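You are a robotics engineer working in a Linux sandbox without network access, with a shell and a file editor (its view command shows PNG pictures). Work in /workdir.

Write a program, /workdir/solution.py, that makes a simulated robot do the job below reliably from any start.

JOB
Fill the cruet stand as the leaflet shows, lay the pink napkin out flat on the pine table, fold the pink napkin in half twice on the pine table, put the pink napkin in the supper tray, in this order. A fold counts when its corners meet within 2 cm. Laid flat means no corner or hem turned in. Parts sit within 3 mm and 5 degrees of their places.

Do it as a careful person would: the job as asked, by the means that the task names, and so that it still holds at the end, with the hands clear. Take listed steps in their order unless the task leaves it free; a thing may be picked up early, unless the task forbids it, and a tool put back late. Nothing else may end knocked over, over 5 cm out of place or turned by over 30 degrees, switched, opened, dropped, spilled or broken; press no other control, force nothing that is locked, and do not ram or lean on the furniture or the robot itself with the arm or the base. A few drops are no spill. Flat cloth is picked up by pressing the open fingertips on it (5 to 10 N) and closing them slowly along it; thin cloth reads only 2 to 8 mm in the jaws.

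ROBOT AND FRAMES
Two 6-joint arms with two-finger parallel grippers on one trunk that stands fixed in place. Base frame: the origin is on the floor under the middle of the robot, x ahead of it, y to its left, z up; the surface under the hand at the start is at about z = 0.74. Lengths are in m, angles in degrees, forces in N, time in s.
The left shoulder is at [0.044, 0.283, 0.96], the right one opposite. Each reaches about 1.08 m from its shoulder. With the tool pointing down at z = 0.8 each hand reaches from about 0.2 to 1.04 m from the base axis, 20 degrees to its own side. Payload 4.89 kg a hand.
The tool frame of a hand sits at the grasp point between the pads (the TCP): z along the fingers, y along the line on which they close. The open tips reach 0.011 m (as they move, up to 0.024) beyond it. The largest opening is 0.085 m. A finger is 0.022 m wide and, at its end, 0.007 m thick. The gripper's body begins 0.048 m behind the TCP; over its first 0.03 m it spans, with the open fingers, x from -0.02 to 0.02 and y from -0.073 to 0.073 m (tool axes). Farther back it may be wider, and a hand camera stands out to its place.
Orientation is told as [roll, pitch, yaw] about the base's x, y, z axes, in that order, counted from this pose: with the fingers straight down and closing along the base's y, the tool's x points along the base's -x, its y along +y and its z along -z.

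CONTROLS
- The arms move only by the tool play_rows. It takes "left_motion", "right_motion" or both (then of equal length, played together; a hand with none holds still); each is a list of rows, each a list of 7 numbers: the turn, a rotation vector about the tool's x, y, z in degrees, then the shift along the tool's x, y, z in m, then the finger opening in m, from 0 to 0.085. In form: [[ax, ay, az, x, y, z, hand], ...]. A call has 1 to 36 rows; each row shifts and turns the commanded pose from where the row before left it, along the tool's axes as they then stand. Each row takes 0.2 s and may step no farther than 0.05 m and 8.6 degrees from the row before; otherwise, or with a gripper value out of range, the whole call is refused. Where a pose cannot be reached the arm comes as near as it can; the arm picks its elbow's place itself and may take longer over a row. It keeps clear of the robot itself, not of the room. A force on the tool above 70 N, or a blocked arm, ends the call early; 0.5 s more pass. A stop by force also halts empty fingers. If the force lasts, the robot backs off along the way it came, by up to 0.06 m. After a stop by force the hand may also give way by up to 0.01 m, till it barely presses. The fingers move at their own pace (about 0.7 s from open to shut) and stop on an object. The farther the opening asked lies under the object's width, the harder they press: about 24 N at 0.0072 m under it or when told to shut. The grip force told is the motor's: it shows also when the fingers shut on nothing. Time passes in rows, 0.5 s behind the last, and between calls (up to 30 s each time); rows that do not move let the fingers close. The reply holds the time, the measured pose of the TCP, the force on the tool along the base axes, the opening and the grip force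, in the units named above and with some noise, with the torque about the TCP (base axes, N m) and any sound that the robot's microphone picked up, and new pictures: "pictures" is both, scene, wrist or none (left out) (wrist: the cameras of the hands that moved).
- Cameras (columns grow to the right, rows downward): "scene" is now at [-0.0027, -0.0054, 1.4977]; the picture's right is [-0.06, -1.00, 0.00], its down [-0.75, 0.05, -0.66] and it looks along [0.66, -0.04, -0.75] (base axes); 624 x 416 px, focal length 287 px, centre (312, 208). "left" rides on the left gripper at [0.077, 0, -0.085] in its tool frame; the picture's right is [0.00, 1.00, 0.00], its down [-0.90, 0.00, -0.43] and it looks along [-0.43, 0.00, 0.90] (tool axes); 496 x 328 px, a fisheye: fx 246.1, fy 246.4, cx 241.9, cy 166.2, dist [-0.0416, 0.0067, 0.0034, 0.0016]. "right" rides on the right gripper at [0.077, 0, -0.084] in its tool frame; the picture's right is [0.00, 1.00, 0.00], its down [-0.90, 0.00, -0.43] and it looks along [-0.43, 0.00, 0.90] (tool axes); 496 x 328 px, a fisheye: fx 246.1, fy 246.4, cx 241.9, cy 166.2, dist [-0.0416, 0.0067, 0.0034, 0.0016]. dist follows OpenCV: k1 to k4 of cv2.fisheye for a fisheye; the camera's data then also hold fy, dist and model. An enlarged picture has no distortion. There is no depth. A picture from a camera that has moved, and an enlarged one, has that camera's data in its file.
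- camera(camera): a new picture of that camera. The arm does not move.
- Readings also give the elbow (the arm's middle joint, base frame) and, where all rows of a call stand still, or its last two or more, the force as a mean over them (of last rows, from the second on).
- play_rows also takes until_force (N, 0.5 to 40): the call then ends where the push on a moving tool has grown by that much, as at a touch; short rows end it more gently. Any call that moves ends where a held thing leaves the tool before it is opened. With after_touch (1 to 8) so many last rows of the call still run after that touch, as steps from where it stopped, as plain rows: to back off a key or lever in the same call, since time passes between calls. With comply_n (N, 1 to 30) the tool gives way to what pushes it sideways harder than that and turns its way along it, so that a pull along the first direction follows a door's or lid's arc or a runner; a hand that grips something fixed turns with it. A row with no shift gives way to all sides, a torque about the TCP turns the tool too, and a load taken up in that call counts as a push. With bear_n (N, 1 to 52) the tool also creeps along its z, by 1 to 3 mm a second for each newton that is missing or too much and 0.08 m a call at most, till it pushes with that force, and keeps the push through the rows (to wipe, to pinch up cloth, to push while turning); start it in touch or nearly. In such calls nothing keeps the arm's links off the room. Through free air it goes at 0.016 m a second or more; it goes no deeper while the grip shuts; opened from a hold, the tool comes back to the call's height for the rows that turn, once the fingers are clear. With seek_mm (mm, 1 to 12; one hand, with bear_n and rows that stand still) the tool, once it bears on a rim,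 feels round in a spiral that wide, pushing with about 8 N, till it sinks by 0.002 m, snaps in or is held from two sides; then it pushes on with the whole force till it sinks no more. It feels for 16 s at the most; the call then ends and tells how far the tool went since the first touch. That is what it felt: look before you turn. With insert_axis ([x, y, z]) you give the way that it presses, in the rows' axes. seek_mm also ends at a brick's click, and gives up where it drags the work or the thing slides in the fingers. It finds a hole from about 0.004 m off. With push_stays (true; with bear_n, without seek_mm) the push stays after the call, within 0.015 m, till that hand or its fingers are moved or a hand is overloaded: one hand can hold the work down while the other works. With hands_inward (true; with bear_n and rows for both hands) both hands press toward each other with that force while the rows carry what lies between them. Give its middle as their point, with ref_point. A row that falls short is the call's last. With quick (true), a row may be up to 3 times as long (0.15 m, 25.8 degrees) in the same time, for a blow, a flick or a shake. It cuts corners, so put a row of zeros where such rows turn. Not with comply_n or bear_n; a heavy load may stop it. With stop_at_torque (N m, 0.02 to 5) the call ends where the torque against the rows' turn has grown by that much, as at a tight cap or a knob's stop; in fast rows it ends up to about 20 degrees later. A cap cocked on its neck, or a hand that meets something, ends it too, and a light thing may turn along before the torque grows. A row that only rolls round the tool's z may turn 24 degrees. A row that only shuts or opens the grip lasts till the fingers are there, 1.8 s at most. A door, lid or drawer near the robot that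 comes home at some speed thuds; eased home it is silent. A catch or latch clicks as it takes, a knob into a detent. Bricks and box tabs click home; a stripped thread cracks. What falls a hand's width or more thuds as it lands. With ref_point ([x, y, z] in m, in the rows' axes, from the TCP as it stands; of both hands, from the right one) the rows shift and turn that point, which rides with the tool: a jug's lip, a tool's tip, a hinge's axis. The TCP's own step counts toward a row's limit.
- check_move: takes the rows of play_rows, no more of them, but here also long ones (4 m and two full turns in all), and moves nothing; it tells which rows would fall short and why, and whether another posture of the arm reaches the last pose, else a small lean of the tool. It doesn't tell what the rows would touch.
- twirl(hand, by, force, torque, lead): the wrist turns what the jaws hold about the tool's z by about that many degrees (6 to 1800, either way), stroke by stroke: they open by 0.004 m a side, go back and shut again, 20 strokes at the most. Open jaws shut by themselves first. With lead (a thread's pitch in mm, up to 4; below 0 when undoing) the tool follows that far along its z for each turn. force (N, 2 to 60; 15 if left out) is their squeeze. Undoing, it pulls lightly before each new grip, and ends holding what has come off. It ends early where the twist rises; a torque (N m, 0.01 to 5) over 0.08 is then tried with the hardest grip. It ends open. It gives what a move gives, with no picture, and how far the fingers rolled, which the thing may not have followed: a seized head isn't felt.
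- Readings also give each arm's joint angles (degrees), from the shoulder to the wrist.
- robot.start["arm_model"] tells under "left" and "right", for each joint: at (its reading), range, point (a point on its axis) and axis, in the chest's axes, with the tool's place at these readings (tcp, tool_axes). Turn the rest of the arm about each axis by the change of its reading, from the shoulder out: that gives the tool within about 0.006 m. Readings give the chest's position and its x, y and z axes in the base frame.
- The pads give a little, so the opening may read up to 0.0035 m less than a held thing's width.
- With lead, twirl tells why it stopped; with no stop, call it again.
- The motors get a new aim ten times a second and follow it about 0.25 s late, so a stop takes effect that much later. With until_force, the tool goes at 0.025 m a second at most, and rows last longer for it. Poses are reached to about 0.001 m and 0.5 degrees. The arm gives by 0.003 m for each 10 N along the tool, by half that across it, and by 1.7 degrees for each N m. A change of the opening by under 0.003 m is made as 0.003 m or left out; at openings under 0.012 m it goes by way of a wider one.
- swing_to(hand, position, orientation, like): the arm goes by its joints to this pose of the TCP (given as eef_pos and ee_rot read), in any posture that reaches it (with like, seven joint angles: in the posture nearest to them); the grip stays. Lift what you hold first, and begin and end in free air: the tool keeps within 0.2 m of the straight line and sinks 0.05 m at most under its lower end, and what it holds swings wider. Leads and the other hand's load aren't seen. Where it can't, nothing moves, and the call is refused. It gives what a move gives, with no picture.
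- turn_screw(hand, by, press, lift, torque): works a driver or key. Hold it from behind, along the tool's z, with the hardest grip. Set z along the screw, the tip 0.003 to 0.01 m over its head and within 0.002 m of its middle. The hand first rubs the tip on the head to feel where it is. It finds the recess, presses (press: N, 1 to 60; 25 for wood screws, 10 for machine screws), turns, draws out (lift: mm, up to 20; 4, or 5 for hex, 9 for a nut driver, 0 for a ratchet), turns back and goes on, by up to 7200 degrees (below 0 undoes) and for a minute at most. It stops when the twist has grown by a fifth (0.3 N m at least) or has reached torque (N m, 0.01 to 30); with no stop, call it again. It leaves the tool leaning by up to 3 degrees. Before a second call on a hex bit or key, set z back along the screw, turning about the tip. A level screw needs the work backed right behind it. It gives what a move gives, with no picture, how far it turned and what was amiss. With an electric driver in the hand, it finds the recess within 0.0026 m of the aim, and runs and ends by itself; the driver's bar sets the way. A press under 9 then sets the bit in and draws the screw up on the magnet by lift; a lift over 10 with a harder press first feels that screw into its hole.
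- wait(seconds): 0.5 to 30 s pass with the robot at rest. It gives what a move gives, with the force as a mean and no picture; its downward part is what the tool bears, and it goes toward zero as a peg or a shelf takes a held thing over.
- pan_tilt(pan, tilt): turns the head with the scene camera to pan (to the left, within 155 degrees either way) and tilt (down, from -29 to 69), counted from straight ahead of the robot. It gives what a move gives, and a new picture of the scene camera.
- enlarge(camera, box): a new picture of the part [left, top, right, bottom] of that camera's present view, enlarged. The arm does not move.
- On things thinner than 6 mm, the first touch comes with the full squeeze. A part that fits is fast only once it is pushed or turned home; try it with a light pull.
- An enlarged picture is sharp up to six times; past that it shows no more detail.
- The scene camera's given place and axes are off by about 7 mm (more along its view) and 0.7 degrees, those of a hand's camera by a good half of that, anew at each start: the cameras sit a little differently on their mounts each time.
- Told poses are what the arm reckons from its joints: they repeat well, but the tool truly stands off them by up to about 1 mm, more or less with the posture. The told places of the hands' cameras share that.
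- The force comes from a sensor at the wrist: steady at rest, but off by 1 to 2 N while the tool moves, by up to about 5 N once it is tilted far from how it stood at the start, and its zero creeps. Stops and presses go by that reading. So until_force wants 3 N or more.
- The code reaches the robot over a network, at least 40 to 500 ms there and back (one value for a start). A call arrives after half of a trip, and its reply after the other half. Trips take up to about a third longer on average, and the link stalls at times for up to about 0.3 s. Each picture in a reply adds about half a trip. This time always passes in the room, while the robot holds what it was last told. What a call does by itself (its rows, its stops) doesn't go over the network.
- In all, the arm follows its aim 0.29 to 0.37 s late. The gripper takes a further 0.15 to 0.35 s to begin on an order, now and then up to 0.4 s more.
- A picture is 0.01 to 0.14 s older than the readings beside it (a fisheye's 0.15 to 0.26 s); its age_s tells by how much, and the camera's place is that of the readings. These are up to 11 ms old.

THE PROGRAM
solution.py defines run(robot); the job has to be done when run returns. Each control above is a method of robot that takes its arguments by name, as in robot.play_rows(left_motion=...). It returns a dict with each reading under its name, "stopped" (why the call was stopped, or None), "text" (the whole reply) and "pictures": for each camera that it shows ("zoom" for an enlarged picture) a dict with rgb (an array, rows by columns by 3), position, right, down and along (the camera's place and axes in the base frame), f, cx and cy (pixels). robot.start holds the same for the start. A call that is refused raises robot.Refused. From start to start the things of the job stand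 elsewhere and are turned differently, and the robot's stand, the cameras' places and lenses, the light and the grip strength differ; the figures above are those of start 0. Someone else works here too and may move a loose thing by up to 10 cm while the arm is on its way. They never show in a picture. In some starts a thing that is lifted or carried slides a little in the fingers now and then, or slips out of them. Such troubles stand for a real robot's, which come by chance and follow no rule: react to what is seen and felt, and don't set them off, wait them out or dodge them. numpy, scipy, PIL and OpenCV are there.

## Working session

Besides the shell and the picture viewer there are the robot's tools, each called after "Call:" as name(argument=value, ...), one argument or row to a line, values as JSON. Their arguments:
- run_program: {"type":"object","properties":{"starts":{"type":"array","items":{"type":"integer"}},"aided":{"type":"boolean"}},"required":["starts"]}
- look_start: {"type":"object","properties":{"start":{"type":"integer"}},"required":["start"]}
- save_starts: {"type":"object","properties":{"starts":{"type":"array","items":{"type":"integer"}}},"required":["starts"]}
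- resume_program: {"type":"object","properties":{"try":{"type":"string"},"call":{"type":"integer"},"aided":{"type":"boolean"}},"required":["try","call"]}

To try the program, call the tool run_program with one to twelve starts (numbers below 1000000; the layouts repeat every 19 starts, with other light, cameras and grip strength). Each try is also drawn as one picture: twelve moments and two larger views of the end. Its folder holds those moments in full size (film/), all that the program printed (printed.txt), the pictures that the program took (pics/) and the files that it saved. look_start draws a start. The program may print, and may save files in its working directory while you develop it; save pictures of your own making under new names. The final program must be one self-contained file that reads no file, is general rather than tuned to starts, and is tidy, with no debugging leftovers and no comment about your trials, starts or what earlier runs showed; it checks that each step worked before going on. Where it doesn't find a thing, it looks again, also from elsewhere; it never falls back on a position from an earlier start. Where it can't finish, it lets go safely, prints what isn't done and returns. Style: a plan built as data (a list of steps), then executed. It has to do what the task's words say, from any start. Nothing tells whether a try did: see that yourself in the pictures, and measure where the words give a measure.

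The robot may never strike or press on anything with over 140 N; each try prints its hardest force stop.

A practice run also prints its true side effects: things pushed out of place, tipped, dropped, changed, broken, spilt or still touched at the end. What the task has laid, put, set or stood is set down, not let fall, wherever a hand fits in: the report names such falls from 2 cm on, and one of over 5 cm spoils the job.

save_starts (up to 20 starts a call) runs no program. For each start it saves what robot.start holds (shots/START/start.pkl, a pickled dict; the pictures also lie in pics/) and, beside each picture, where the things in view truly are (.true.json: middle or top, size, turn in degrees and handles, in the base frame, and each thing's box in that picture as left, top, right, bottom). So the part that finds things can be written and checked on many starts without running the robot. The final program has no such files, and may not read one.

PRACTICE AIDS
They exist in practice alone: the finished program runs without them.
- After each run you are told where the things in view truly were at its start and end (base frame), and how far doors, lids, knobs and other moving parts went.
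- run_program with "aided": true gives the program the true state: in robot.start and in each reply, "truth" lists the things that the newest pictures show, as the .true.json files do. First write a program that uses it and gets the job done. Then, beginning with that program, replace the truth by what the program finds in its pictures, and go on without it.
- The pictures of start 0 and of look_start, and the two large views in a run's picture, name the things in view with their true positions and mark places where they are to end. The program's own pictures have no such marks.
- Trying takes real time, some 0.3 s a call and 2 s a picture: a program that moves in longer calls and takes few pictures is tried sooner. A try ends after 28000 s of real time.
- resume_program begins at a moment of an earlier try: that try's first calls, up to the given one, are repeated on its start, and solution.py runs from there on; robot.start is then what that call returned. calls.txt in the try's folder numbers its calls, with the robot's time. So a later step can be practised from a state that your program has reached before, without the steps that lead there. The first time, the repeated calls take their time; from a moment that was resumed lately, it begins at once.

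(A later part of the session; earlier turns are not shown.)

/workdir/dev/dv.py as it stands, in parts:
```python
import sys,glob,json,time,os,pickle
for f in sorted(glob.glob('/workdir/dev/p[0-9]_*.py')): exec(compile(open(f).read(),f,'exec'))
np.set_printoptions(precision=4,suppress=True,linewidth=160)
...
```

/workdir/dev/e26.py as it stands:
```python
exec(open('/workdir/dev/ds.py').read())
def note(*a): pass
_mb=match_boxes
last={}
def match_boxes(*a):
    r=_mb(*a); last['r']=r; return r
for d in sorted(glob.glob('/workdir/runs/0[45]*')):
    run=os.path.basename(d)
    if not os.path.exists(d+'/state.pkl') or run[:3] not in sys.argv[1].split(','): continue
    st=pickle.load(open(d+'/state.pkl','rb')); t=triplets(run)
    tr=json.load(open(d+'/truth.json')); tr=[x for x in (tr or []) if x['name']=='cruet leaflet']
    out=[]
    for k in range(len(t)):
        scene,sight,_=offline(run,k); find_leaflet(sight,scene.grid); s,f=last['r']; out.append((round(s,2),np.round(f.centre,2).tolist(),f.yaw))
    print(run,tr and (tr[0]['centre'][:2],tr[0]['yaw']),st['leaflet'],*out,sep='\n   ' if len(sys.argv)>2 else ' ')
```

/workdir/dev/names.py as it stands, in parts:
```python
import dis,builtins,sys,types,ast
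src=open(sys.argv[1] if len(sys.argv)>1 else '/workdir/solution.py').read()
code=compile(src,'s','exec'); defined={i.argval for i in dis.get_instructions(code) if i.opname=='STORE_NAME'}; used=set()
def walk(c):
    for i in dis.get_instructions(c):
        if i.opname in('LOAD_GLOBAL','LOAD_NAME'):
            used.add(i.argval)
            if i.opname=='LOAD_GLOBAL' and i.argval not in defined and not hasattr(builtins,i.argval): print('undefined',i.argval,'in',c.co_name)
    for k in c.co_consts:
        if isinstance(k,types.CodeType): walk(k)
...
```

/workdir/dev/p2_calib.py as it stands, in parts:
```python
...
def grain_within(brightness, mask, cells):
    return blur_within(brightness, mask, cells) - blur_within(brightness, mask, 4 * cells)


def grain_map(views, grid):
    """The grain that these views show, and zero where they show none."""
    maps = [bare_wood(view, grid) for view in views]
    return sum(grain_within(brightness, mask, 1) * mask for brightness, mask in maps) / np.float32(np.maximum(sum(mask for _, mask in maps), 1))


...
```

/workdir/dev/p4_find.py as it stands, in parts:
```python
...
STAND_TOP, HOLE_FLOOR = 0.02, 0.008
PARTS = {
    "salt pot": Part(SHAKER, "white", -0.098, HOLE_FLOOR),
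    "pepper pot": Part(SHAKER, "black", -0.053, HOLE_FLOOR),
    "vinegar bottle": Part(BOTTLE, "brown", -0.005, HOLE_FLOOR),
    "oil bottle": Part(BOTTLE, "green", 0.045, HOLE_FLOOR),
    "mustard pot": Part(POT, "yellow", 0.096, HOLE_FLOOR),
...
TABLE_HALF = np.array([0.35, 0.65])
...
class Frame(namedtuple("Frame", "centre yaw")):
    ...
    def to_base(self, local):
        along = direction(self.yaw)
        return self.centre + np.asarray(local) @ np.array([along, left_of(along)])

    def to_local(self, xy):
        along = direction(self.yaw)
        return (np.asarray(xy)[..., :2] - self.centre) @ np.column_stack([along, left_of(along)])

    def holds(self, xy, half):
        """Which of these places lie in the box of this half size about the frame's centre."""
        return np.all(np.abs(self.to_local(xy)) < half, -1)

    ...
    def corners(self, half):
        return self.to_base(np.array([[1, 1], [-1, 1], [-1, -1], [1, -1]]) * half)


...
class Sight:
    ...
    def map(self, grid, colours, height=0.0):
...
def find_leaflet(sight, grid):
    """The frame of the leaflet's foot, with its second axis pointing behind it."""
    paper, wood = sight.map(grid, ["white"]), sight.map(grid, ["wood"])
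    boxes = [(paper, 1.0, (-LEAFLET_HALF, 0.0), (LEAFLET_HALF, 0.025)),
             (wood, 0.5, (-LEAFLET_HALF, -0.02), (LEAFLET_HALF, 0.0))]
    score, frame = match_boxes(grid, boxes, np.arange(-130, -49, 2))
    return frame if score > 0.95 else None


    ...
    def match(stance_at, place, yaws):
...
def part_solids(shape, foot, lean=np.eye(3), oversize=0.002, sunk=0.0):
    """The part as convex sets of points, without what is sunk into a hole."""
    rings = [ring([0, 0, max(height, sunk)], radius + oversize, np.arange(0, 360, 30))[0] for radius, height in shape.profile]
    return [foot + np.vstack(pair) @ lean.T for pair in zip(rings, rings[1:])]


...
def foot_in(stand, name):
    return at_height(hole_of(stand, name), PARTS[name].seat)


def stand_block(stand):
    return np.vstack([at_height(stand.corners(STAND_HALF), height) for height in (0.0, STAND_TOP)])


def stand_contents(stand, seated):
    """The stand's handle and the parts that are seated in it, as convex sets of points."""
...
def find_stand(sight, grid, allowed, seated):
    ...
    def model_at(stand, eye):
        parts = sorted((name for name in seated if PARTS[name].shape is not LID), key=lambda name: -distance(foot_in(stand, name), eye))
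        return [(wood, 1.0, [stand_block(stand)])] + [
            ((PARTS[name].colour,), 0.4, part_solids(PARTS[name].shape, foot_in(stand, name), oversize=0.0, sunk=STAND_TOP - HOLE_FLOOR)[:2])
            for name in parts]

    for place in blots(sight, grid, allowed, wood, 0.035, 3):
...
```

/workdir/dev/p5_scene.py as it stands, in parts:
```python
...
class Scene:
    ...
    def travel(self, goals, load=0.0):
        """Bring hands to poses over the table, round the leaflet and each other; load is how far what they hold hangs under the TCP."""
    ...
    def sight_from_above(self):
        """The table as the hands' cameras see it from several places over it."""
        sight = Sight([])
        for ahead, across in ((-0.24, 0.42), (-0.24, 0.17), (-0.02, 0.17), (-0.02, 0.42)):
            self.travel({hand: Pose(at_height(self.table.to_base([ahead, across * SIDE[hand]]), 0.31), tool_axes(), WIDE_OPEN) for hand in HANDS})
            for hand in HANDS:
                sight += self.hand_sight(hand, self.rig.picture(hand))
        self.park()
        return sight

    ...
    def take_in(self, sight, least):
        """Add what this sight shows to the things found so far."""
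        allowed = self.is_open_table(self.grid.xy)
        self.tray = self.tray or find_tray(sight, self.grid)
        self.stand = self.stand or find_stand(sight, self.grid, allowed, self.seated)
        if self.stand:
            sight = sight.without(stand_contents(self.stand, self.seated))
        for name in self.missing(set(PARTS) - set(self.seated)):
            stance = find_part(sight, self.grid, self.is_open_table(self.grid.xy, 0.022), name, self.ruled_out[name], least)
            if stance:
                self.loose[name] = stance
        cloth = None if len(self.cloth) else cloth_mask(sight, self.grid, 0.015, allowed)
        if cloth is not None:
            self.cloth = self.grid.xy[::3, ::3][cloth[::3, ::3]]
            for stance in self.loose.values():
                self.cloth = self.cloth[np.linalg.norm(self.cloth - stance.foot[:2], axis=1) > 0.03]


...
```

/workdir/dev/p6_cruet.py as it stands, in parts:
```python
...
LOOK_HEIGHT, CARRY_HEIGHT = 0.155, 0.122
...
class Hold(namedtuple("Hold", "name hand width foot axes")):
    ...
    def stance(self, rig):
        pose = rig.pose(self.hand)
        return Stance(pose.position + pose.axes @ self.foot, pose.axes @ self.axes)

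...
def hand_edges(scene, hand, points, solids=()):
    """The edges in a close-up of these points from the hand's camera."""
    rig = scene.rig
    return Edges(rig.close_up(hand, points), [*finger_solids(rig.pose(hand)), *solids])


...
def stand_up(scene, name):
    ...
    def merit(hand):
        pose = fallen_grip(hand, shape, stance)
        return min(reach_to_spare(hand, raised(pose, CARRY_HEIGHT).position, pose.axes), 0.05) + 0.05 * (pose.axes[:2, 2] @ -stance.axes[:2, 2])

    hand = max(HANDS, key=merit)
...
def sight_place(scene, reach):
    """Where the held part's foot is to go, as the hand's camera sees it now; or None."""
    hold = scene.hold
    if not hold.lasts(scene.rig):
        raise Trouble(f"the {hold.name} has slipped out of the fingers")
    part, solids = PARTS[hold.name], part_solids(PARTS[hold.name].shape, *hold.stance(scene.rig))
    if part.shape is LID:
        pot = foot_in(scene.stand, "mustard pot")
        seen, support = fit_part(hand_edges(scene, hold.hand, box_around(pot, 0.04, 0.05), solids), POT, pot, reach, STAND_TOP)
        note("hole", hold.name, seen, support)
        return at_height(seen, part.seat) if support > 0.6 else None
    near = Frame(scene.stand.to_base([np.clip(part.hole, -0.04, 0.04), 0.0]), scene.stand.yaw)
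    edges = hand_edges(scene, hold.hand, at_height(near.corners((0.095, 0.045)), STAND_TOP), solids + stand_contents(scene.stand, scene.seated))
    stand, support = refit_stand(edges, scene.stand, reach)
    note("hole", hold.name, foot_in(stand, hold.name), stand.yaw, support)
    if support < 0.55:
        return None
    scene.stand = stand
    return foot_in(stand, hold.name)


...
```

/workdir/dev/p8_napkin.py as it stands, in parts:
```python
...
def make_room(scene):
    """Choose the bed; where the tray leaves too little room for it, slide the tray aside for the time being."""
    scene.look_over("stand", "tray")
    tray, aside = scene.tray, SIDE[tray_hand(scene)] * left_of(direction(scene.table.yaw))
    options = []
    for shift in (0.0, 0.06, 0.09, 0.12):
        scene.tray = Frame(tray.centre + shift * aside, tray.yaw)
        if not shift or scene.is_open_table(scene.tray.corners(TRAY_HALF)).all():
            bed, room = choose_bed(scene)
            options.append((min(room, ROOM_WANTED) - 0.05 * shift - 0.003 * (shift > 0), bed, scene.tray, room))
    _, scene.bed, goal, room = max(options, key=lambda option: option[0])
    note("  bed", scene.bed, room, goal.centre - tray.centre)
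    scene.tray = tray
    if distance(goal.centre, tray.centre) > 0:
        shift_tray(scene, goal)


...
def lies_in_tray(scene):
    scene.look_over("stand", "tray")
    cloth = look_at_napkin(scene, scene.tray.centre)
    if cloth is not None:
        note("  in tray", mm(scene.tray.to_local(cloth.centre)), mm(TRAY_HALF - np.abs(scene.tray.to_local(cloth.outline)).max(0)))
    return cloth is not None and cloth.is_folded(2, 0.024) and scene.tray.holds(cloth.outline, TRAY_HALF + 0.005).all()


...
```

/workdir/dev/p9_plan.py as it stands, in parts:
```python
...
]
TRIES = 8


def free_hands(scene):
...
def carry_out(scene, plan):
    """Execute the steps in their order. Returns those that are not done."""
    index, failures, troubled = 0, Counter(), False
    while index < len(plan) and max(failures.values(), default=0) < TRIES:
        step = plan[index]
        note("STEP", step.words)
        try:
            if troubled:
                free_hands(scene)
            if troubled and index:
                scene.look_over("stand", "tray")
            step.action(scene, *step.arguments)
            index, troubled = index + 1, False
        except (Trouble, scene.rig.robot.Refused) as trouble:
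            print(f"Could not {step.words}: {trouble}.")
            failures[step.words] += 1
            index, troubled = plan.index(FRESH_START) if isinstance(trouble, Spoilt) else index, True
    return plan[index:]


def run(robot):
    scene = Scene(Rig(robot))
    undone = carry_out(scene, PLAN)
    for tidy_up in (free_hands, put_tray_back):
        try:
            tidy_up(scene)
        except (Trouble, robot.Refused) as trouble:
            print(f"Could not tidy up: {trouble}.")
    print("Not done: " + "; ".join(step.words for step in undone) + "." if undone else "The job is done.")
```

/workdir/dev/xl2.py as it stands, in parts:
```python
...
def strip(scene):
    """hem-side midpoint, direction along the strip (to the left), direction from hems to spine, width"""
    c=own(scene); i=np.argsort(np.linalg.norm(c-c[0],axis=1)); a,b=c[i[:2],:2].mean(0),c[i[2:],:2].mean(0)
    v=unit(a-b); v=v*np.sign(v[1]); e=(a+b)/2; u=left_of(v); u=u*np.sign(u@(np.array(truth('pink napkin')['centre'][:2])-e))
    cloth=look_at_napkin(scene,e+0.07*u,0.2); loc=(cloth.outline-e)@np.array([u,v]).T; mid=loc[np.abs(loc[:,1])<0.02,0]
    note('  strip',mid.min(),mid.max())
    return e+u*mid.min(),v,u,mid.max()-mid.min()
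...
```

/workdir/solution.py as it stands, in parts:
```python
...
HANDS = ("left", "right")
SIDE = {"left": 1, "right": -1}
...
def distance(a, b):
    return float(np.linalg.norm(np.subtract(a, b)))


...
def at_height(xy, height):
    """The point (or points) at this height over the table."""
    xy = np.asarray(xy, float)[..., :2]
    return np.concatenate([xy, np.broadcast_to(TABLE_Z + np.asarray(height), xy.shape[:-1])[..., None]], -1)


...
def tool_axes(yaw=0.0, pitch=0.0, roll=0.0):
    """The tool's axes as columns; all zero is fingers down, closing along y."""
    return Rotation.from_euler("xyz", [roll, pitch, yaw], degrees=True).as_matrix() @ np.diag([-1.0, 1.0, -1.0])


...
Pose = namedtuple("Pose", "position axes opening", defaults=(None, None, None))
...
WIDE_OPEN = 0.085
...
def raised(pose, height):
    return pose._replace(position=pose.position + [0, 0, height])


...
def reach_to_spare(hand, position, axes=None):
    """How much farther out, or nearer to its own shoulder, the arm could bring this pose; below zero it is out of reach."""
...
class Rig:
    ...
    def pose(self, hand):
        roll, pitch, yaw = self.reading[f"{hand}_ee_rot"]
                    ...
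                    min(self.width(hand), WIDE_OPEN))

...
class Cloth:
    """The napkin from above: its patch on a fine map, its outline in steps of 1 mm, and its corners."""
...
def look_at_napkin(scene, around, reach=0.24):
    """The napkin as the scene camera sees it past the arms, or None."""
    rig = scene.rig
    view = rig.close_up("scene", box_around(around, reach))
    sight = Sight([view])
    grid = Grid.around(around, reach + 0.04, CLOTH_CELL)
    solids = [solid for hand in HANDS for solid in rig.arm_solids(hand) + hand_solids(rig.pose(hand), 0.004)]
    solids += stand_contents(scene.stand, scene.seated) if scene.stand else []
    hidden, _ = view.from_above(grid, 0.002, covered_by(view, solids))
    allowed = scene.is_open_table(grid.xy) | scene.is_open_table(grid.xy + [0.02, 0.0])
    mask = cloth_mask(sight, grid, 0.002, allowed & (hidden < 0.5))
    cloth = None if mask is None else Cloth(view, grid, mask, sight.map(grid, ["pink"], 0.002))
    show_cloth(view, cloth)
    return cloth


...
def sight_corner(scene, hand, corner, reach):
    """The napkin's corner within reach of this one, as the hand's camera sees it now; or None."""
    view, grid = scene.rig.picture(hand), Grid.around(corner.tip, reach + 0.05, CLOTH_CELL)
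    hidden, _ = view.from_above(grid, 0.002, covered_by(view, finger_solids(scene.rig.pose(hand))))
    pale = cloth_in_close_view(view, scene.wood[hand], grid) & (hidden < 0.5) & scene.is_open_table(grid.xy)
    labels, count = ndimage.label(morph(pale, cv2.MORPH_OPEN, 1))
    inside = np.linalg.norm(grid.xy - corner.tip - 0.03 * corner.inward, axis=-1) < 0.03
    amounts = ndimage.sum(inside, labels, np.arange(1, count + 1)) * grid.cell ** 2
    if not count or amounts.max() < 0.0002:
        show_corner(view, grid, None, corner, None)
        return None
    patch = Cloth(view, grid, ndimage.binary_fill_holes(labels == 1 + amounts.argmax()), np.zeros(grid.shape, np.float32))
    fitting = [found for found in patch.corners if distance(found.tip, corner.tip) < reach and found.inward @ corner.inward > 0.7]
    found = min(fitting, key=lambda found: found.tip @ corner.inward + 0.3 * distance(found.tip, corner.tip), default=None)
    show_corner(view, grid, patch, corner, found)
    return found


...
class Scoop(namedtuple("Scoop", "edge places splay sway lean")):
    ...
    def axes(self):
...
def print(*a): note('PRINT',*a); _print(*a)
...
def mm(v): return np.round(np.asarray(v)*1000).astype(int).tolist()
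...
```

```bash
cd /workdir; grep -v "hole\|grip\|held\|down\|seated\|stop" runs/048_start11/log.txt | cut -c1-200 | tail -30; grep -n "leaflet" runs/048_start11/solution.py | head -20
```

```text
[38 122s sim65]   find oil bottle [(0.82, [503, 476], ''), (0.77, [492, 463], 'L'), (0.29, [953, 190], '')]
[38 122s sim65] truth {'name': 'mustard lid', 'centre': [0.642, 0.209, 0.753], 'size': [0.042, 0.042, 0.026], 'yaw': 21.0, 'tilt': 0, 'foot_top_z': [0.74, 0.766]}
[38 122s sim65] STEP set the salt pot in its place in the cruet stand
[40 129s sim71] look salt pot [0.562  0.2928 0.74  ] 0.9649
[61 173s sim100] STEP set the pepper pot in its place in the cruet stand
[63 178s sim104] look pepper pot [0.5115 0.4102 0.74  ] 0.8596
[84 223s sim134] STEP set the vinegar bottle in its place in the cruet stand
[86 227s sim137] look vinegar bottle [0.5013 0.172  0.74  ] 0.9514
[103 294s sim176] sought vinegar bottle [ 0.0012 -0.0027 -0.0004] clock: 176.4
left_eef_pos: [0.7271, 0.4959, 0.8382]
left_ee_rot: [0.7, 0.3, -70.3]
left_contact_force: [2.1, 3.1, 7.1]
left_mean force: [-0.54, 0.39, 7.06]
left_moment: [0.01, -0.16, 0.02]
left_joint angles: [-17.9, 34.3, 0.0, 92.0, 127.1, 90.3, -88.2]
left_elbow: [0.2901, 0.4869, 1.3111]
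right_eef_pos: [0.3996, -0.5401, 1.0992]
right_ee_rot: [0.2, 0.0, -0.2]
right_contact_force: [0.1, -0.2, -0.3]
right_mean force: [0.1, -0.33, 0.29]
right_moment: [0.04, 0.04, 0.0]
right_joint angles: [-41.4, -21
[108 302s sim182] STEP set the oil bottle in its place in the cruet stand
[110 307s sim186] look oil bottle [0.5031 0.4731 0.74  ] 0.9375
[131 345s sim213] STEP set the mustard pot in its place in the cruet stand
[133 348s sim216] look mustard pot [0.7725 0.364  0.74  ] 0.9649
[154 384s sim245] STEP set the mustard lid in its place in the cruet stand
[156 388s sim248] look mustard lid [0.6428 0.2086 0.74  ] 1
[177 424s sim276] PRINT []
[179 430s sim282] END
492:# hole: along the stand from its middle, left to right with the handle at the back, as on the leaflet;
650:def find_leaflet(sight, grid):
651:    """The frame of the leaflet's foot, with its second axis pointing behind it."""
997:        self.table = self.grid = self.leaflet = self.stand = None
1021:        if self.leaflet:
1024:                posts.append(posts_at(self.leaflet.to_base(row), 0.012, top))
1025:            posts.append(posts_at(self.leaflet.to_base(box_corners((-0.17, 0.0, 0.17), (0.14, 0.18), [0])[:, :2]), 0.05, LEAFLET_TOP))
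1029:        """Which places lie on the table's top and not behind the leaflet, as the scene camera sees it."""
1031:        if self.leaflet:
1032:            camera = self.leaflet.to_local(self.rig.camera_now("scene").position)
1033:            local = self.leaflet.to_local(xy)
1039:        """Bring hands to poses over the table, round the leaflet and each other; load is how far what they hold hangs under the TCP."""
1064:        """Raise the hands over all that stands on the table but the leaflet, and turn the fingers straight down."""
1138:        self.leaflet = find_leaflet(sight, self.grid) or self.leaflet
2344:    s=_S['scene']; _p.dump(dict(errors=s.rig.errors,table=tuple(s.table),wood=s.wood,**{k:getattr(s,k) and tuple(getattr(s,k)) for k in ('leaflet','tray','stand','bed','tray_home')},seated=s.seated,open_way=s.open_way,loose={k:tuple(v) for k,v in s.loose.items()}),open('state.pkl','wb')); note('END')
```

```bash
cd /workdir; python3 - <<'E'
def sub(f,a,b):
    s=open(f).read(); assert s.count(a)==1,(f,a,s.count(a)); open(f,'w').write(s.replace(a,b))
sub('dev/p4_find.py','def find_leaflet(sight, grid):','def find_leaflet(sight, grid, allowed):')
sub('dev/p4_find.py','paper, wood = sight.map(grid, ["white"]), sight.map(grid, ["wood"])','paper, wood = sight.map(grid, ["white"]) * allowed, sight.map(grid, ["wood"])')
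sub('dev/p5_scene.py','find_leaflet(sight, self.grid) or','find_leaflet(sight, self.grid, self.table.holds(self.grid.xy, TABLE_HALF - 0.04)) or')
sub('dev/p8_napkin.py','''bed, scene.tray, room))
    _, scene.bed, goal, room = max(options, key=lambda option: option[0])
    note("  bed", scene.bed, room, goal.centre - tray.centre)''','''bed, scene.tray))
    _, scene.bed, goal = max(options, key=lambda option: option[0])
    note("  bed", scene.bed, goal.centre - tray.centre)''')
sub('dev/p8_napkin.py','''    if cloth is not None:
        note("  in tray", mm(''','''    note("  in tray", cloth and (mm(''')
sub('dev/p8_napkin.py','''np.abs(scene.tray.to_local(cloth.outline)).max(0)))''','''np.abs(scene.tray.to_local(cloth.outline)).max(0))))''')
E
cat > dev/final.py <<'E'
import glob,re,ast
s=''.join(open(f).read() for f in sorted(glob.glob('/workdir/dev/p[0-9]_*.py')))
s=''.join(l for l in s.splitlines(True) if not re.match(r'\s*(note|gauge|show_cloth|show_corner|keep|snapshot|jaws)\(',l))
for a,b in [('''    cloth = None if mask is None else Cloth(view, grid, mask, sight.map(grid, ["pink"], 0.002))
    return cloth
''','''    return None if mask is None else Cloth(view, grid, mask, sight.map(grid, ["pink"], 0.002))
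'''),('''    found = min(fitting, key=lambda found: found.tip @ corner.inward + 0.3 * distance(found.tip, corner.tip), default=None)
    return found
''','''    return min(fitting, key=lambda found: found.tip @ corner.inward + 0.3 * distance(found.tip, corner.tip), default=None)
''')]:
    assert s.count(a)==1,a; s=s.replace(a,b)
assert not re.search(r'\b(note|gauge|mm|truth)\(',s)
tree=ast.parse(s)
for fn in ast.walk(tree):
    if isinstance(fn,ast.FunctionDef):
        st={n.id for n in ast.walk(fn) if isinstance(n,ast.Name) and isinstance(n.ctx,ast.Store)}|{a.arg for a in fn.args.args}
        ld={n.id for n in ast.walk(fn) if isinstance(n,ast.Name) and isinstance(n.ctx,ast.Load)}
        if st-ld-{'_','self','cls'}: print('unused in',fn.name,st-ld-{'_','self','cls'})
open('/workdir/solution.py','w').write(s)
print(len(s.splitlines()),'lines; longest',max(map(len,s.splitlines())))
E
python3 dev/final.py; cat dev/names.py | head -30; python3 dev/names.py; python3 -c "
import re
for i,l in enumerate(open('/workdir/solution.py'),1):
    if len(l)>141: print(i,len(l),l.strip()[:60])"; sed -i 's/find_leaflet(sight,scene.grid)/find_leaflet(sight,scene.grid,scene.table.holds(scene.grid.xy,TABLE_HALF-0.04))/' dev/e26.py; python3 dev/e26.py 058 | cut -c1-200
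```

```text
2395 lines; longest 146
import dis,builtins,sys,types,ast
src=open(sys.argv[1] if len(sys.argv)>1 else '/workdir/solution.py').read()
code=compile(src,'s','exec'); defined={i.argval for i in dis.get_instructions(code) if i.opname=='STORE_NAME'}; used=set()
def walk(c):
    for i in dis.get_instructions(c):
        if i.opname in('LOAD_GLOBAL','LOAD_NAME'):
            used.add(i.argval)
            if i.opname=='LOAD_GLOBAL' and i.argval not in defined and not hasattr(builtins,i.argval): print('undefined',i.argval,'in',c.co_name)
    for k in c.co_consts:
        if isinstance(k,types.CodeType): walk(k)
walk(code); print('unused:',sorted(defined-used))
t=ast.parse(src); attrs={n.attr for n in ast.walk(t) if isinstance(n,ast.Attribute)}
print('unused methods:',[f.name for c in t.body if isinstance(c,ast.ClassDef) for f in c.body if isinstance(f,ast.FunctionDef) and f.name not in attrs and not f.name.startswith('__')])
unused: ['__doc__', 'run']
unused methods: []
214 145 return sum(grain_within(brightness, mask, 1) * mask for brig
935 142 ((PARTS[name].colour,), 0.4, part_solids(PARTS[name].shape, 
1175 147 self.travel({hand: Pose(at_height(self.table.to_base([ahead,
1419 145 return min(reach_to_spare(hand, raised(pose, CARRY_HEIGHT).p
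1449 145 edges = hand_edges(scene, hold.hand, at_height(near.corners(
058_start13 ([0.904, 0.001], -78.0) (array([ 0.8127, -0.0162]), -78.0) (1.31, [0.81, -0.02], -78.0) (1.31, [0.81, -0.02], -78.0) (1.31, [0.81, -0.02], -78.0) (1.31, [0.81, -0.02], -78.0) (1.31, [0.81,
058_start14 ([1.014, 0.192], -86.0) (array([0.9206, 0.1823]), -86.0) (1.27, [0.92, 0.19], -86.0) (1.26, [0.92, 0.19], -86.0) (1.24, [0.92, 0.18], -86.0) (1.24, [0.92, 0.18], -86.0) (1.24, [0.92, 0.18]
058_start15 [] (array([0.9865, 0.0353]), -92.0) (1.24, [0.99, 0.04], -92.0) (1.24, [0.99, 0.04], -92.0) (1.24, [0.99, 0.04], -92.0) (1.23, [0.99, 0.04], -92.0) (1.23, [0.99, 0.04], -92.0) (1.23, [0.99
058_start18 [] (array([0.9952, 0.193 ]), -86.0) (1.24, [1.0, 0.19], -86.0) (1.24, [1.0, 0.19], -86.0) (1.25, [1.0, 0.19], -86.0) (1.25, [1.0, 0.19], -86.0) (1.25, [1.0, 0.19], -86.0)
058_start23 [] (array([0.9   , 0.2054]), -90.0) (1.28, [0.9, 0.21], -90.0) (1.27, [0.9, 0.21], -90.0) (1.25, [0.9, 0.21], -90.0) (1.25, [0.9, 0.21], -90.0) (1.25, [0.9, 0.21], -90.0)
058_start36 [] (array([0.8865, 0.2779]), -94.0) (1.27, [0.89, 0.28], -94.0) (1.26, [0.89, 0.28], -94.0) (1.22, [0.89, 0.28], -94.0) (1.21, [0.89, 0.28], -94.0) (1.21, [0.89, 0.28], -94.0) (1.22, [0.89
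```

```bash
cd /workdir; python3 - <<'E'
def sub(f,a,b):
    s=open(f).read(); assert s.count(a)==1,(f,a,s.count(a)); open(f,'w').write(s.replace(a,b))
sub('dev/p2_calib.py','''    return sum(grain_within(brightness, mask, 1) * mask for brightness, mask in maps) / np.float32(np.maximum(sum(mask for _, mask in maps), 1))
''','''    total = sum(grain_within(brightness, mask, 1) * mask for brightness, mask in maps)
    return total / np.float32(np.maximum(sum(mask for _, mask in maps), 1))
''')
sub('dev/p4_find.py','''        return [(wood, 1.0, [stand_block(stand)])] + [
            ((PARTS[name].colour,), 0.4, part_solids(PARTS[name].shape, foot_in(stand, name), oversize=0.0, sunk=STAND_TOP - HOLE_FLOOR)[:2])
            for name in parts]
''','''        bodies = [part_solids(PARTS[name].shape, foot_in(stand, name), oversize=0.0, sunk=STAND_TOP - HOLE_FLOOR)[:2] for name in parts]
        return [(wood, 1.0, [stand_block(stand)])] + [((PARTS[name].colour,), 0.4, body) for name, body in zip(parts, bodies)]
''')
sub('dev/p5_scene.py','''            self.travel({hand: Pose(at_height(self.table.to_base([ahead, across * SIDE[hand]]), 0.31), tool_axes(), WIDE_OPEN) for hand in HANDS})
''','''            self.travel({hand: Pose(at_height(self.table.to_base([ahead, across * SIDE[hand]]), 0.31), tool_axes(), WIDE_OPEN)
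                         for hand in HANDS})
''')
sub('dev/p6_cruet.py','''        return min(reach_to_spare(hand, raised(pose, CARRY_HEIGHT).position, pose.axes), 0.05) + 0.05 * (pose.axes[:2, 2] @ -stance.axes[:2, 2])
''','''        reach = reach_to_spare(hand, raised(pose, CARRY_HEIGHT).position, pose.axes)
        return min(reach, 0.05) + 0.05 * (pose.axes[:2, 2] @ -stance.axes[:2, 2])
''')
sub('dev/p6_cruet.py','''    edges = hand_edges(scene, hold.hand, at_height(near.corners((0.095, 0.045)), STAND_TOP), solids + stand_contents(scene.stand, scene.seated))
''','''    solids += stand_contents(scene.stand, scene.seated)
    edges = hand_edges(scene, hold.hand, at_height(near.corners((0.095, 0.045)), STAND_TOP), solids)
''')
sub('dev/p9_plan.py','''TRIES = 8
''','''TRIES = 8
UNREADABLE = (ValueError, IndexError, cv2.error)        # what a picture may raise that shows nothing of use
''')
sub('dev/p9_plan.py','except (Trouble, scene.rig.robot.Refused) as trouble','except (Trouble, scene.rig.robot.Refused, *UNREADABLE) as trouble')
sub('dev/p9_plan.py','except (Trouble, robot.Refused) as trouble','except (Trouble, robot.Refused, *UNREADABLE) as trouble')
E
python3 dev/final.py; python3 dev/names.py; cp solution.py final_v1.py
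```

```text
2399 lines; longest 140
unused: ['__doc__', 'run']
unused methods: []
```

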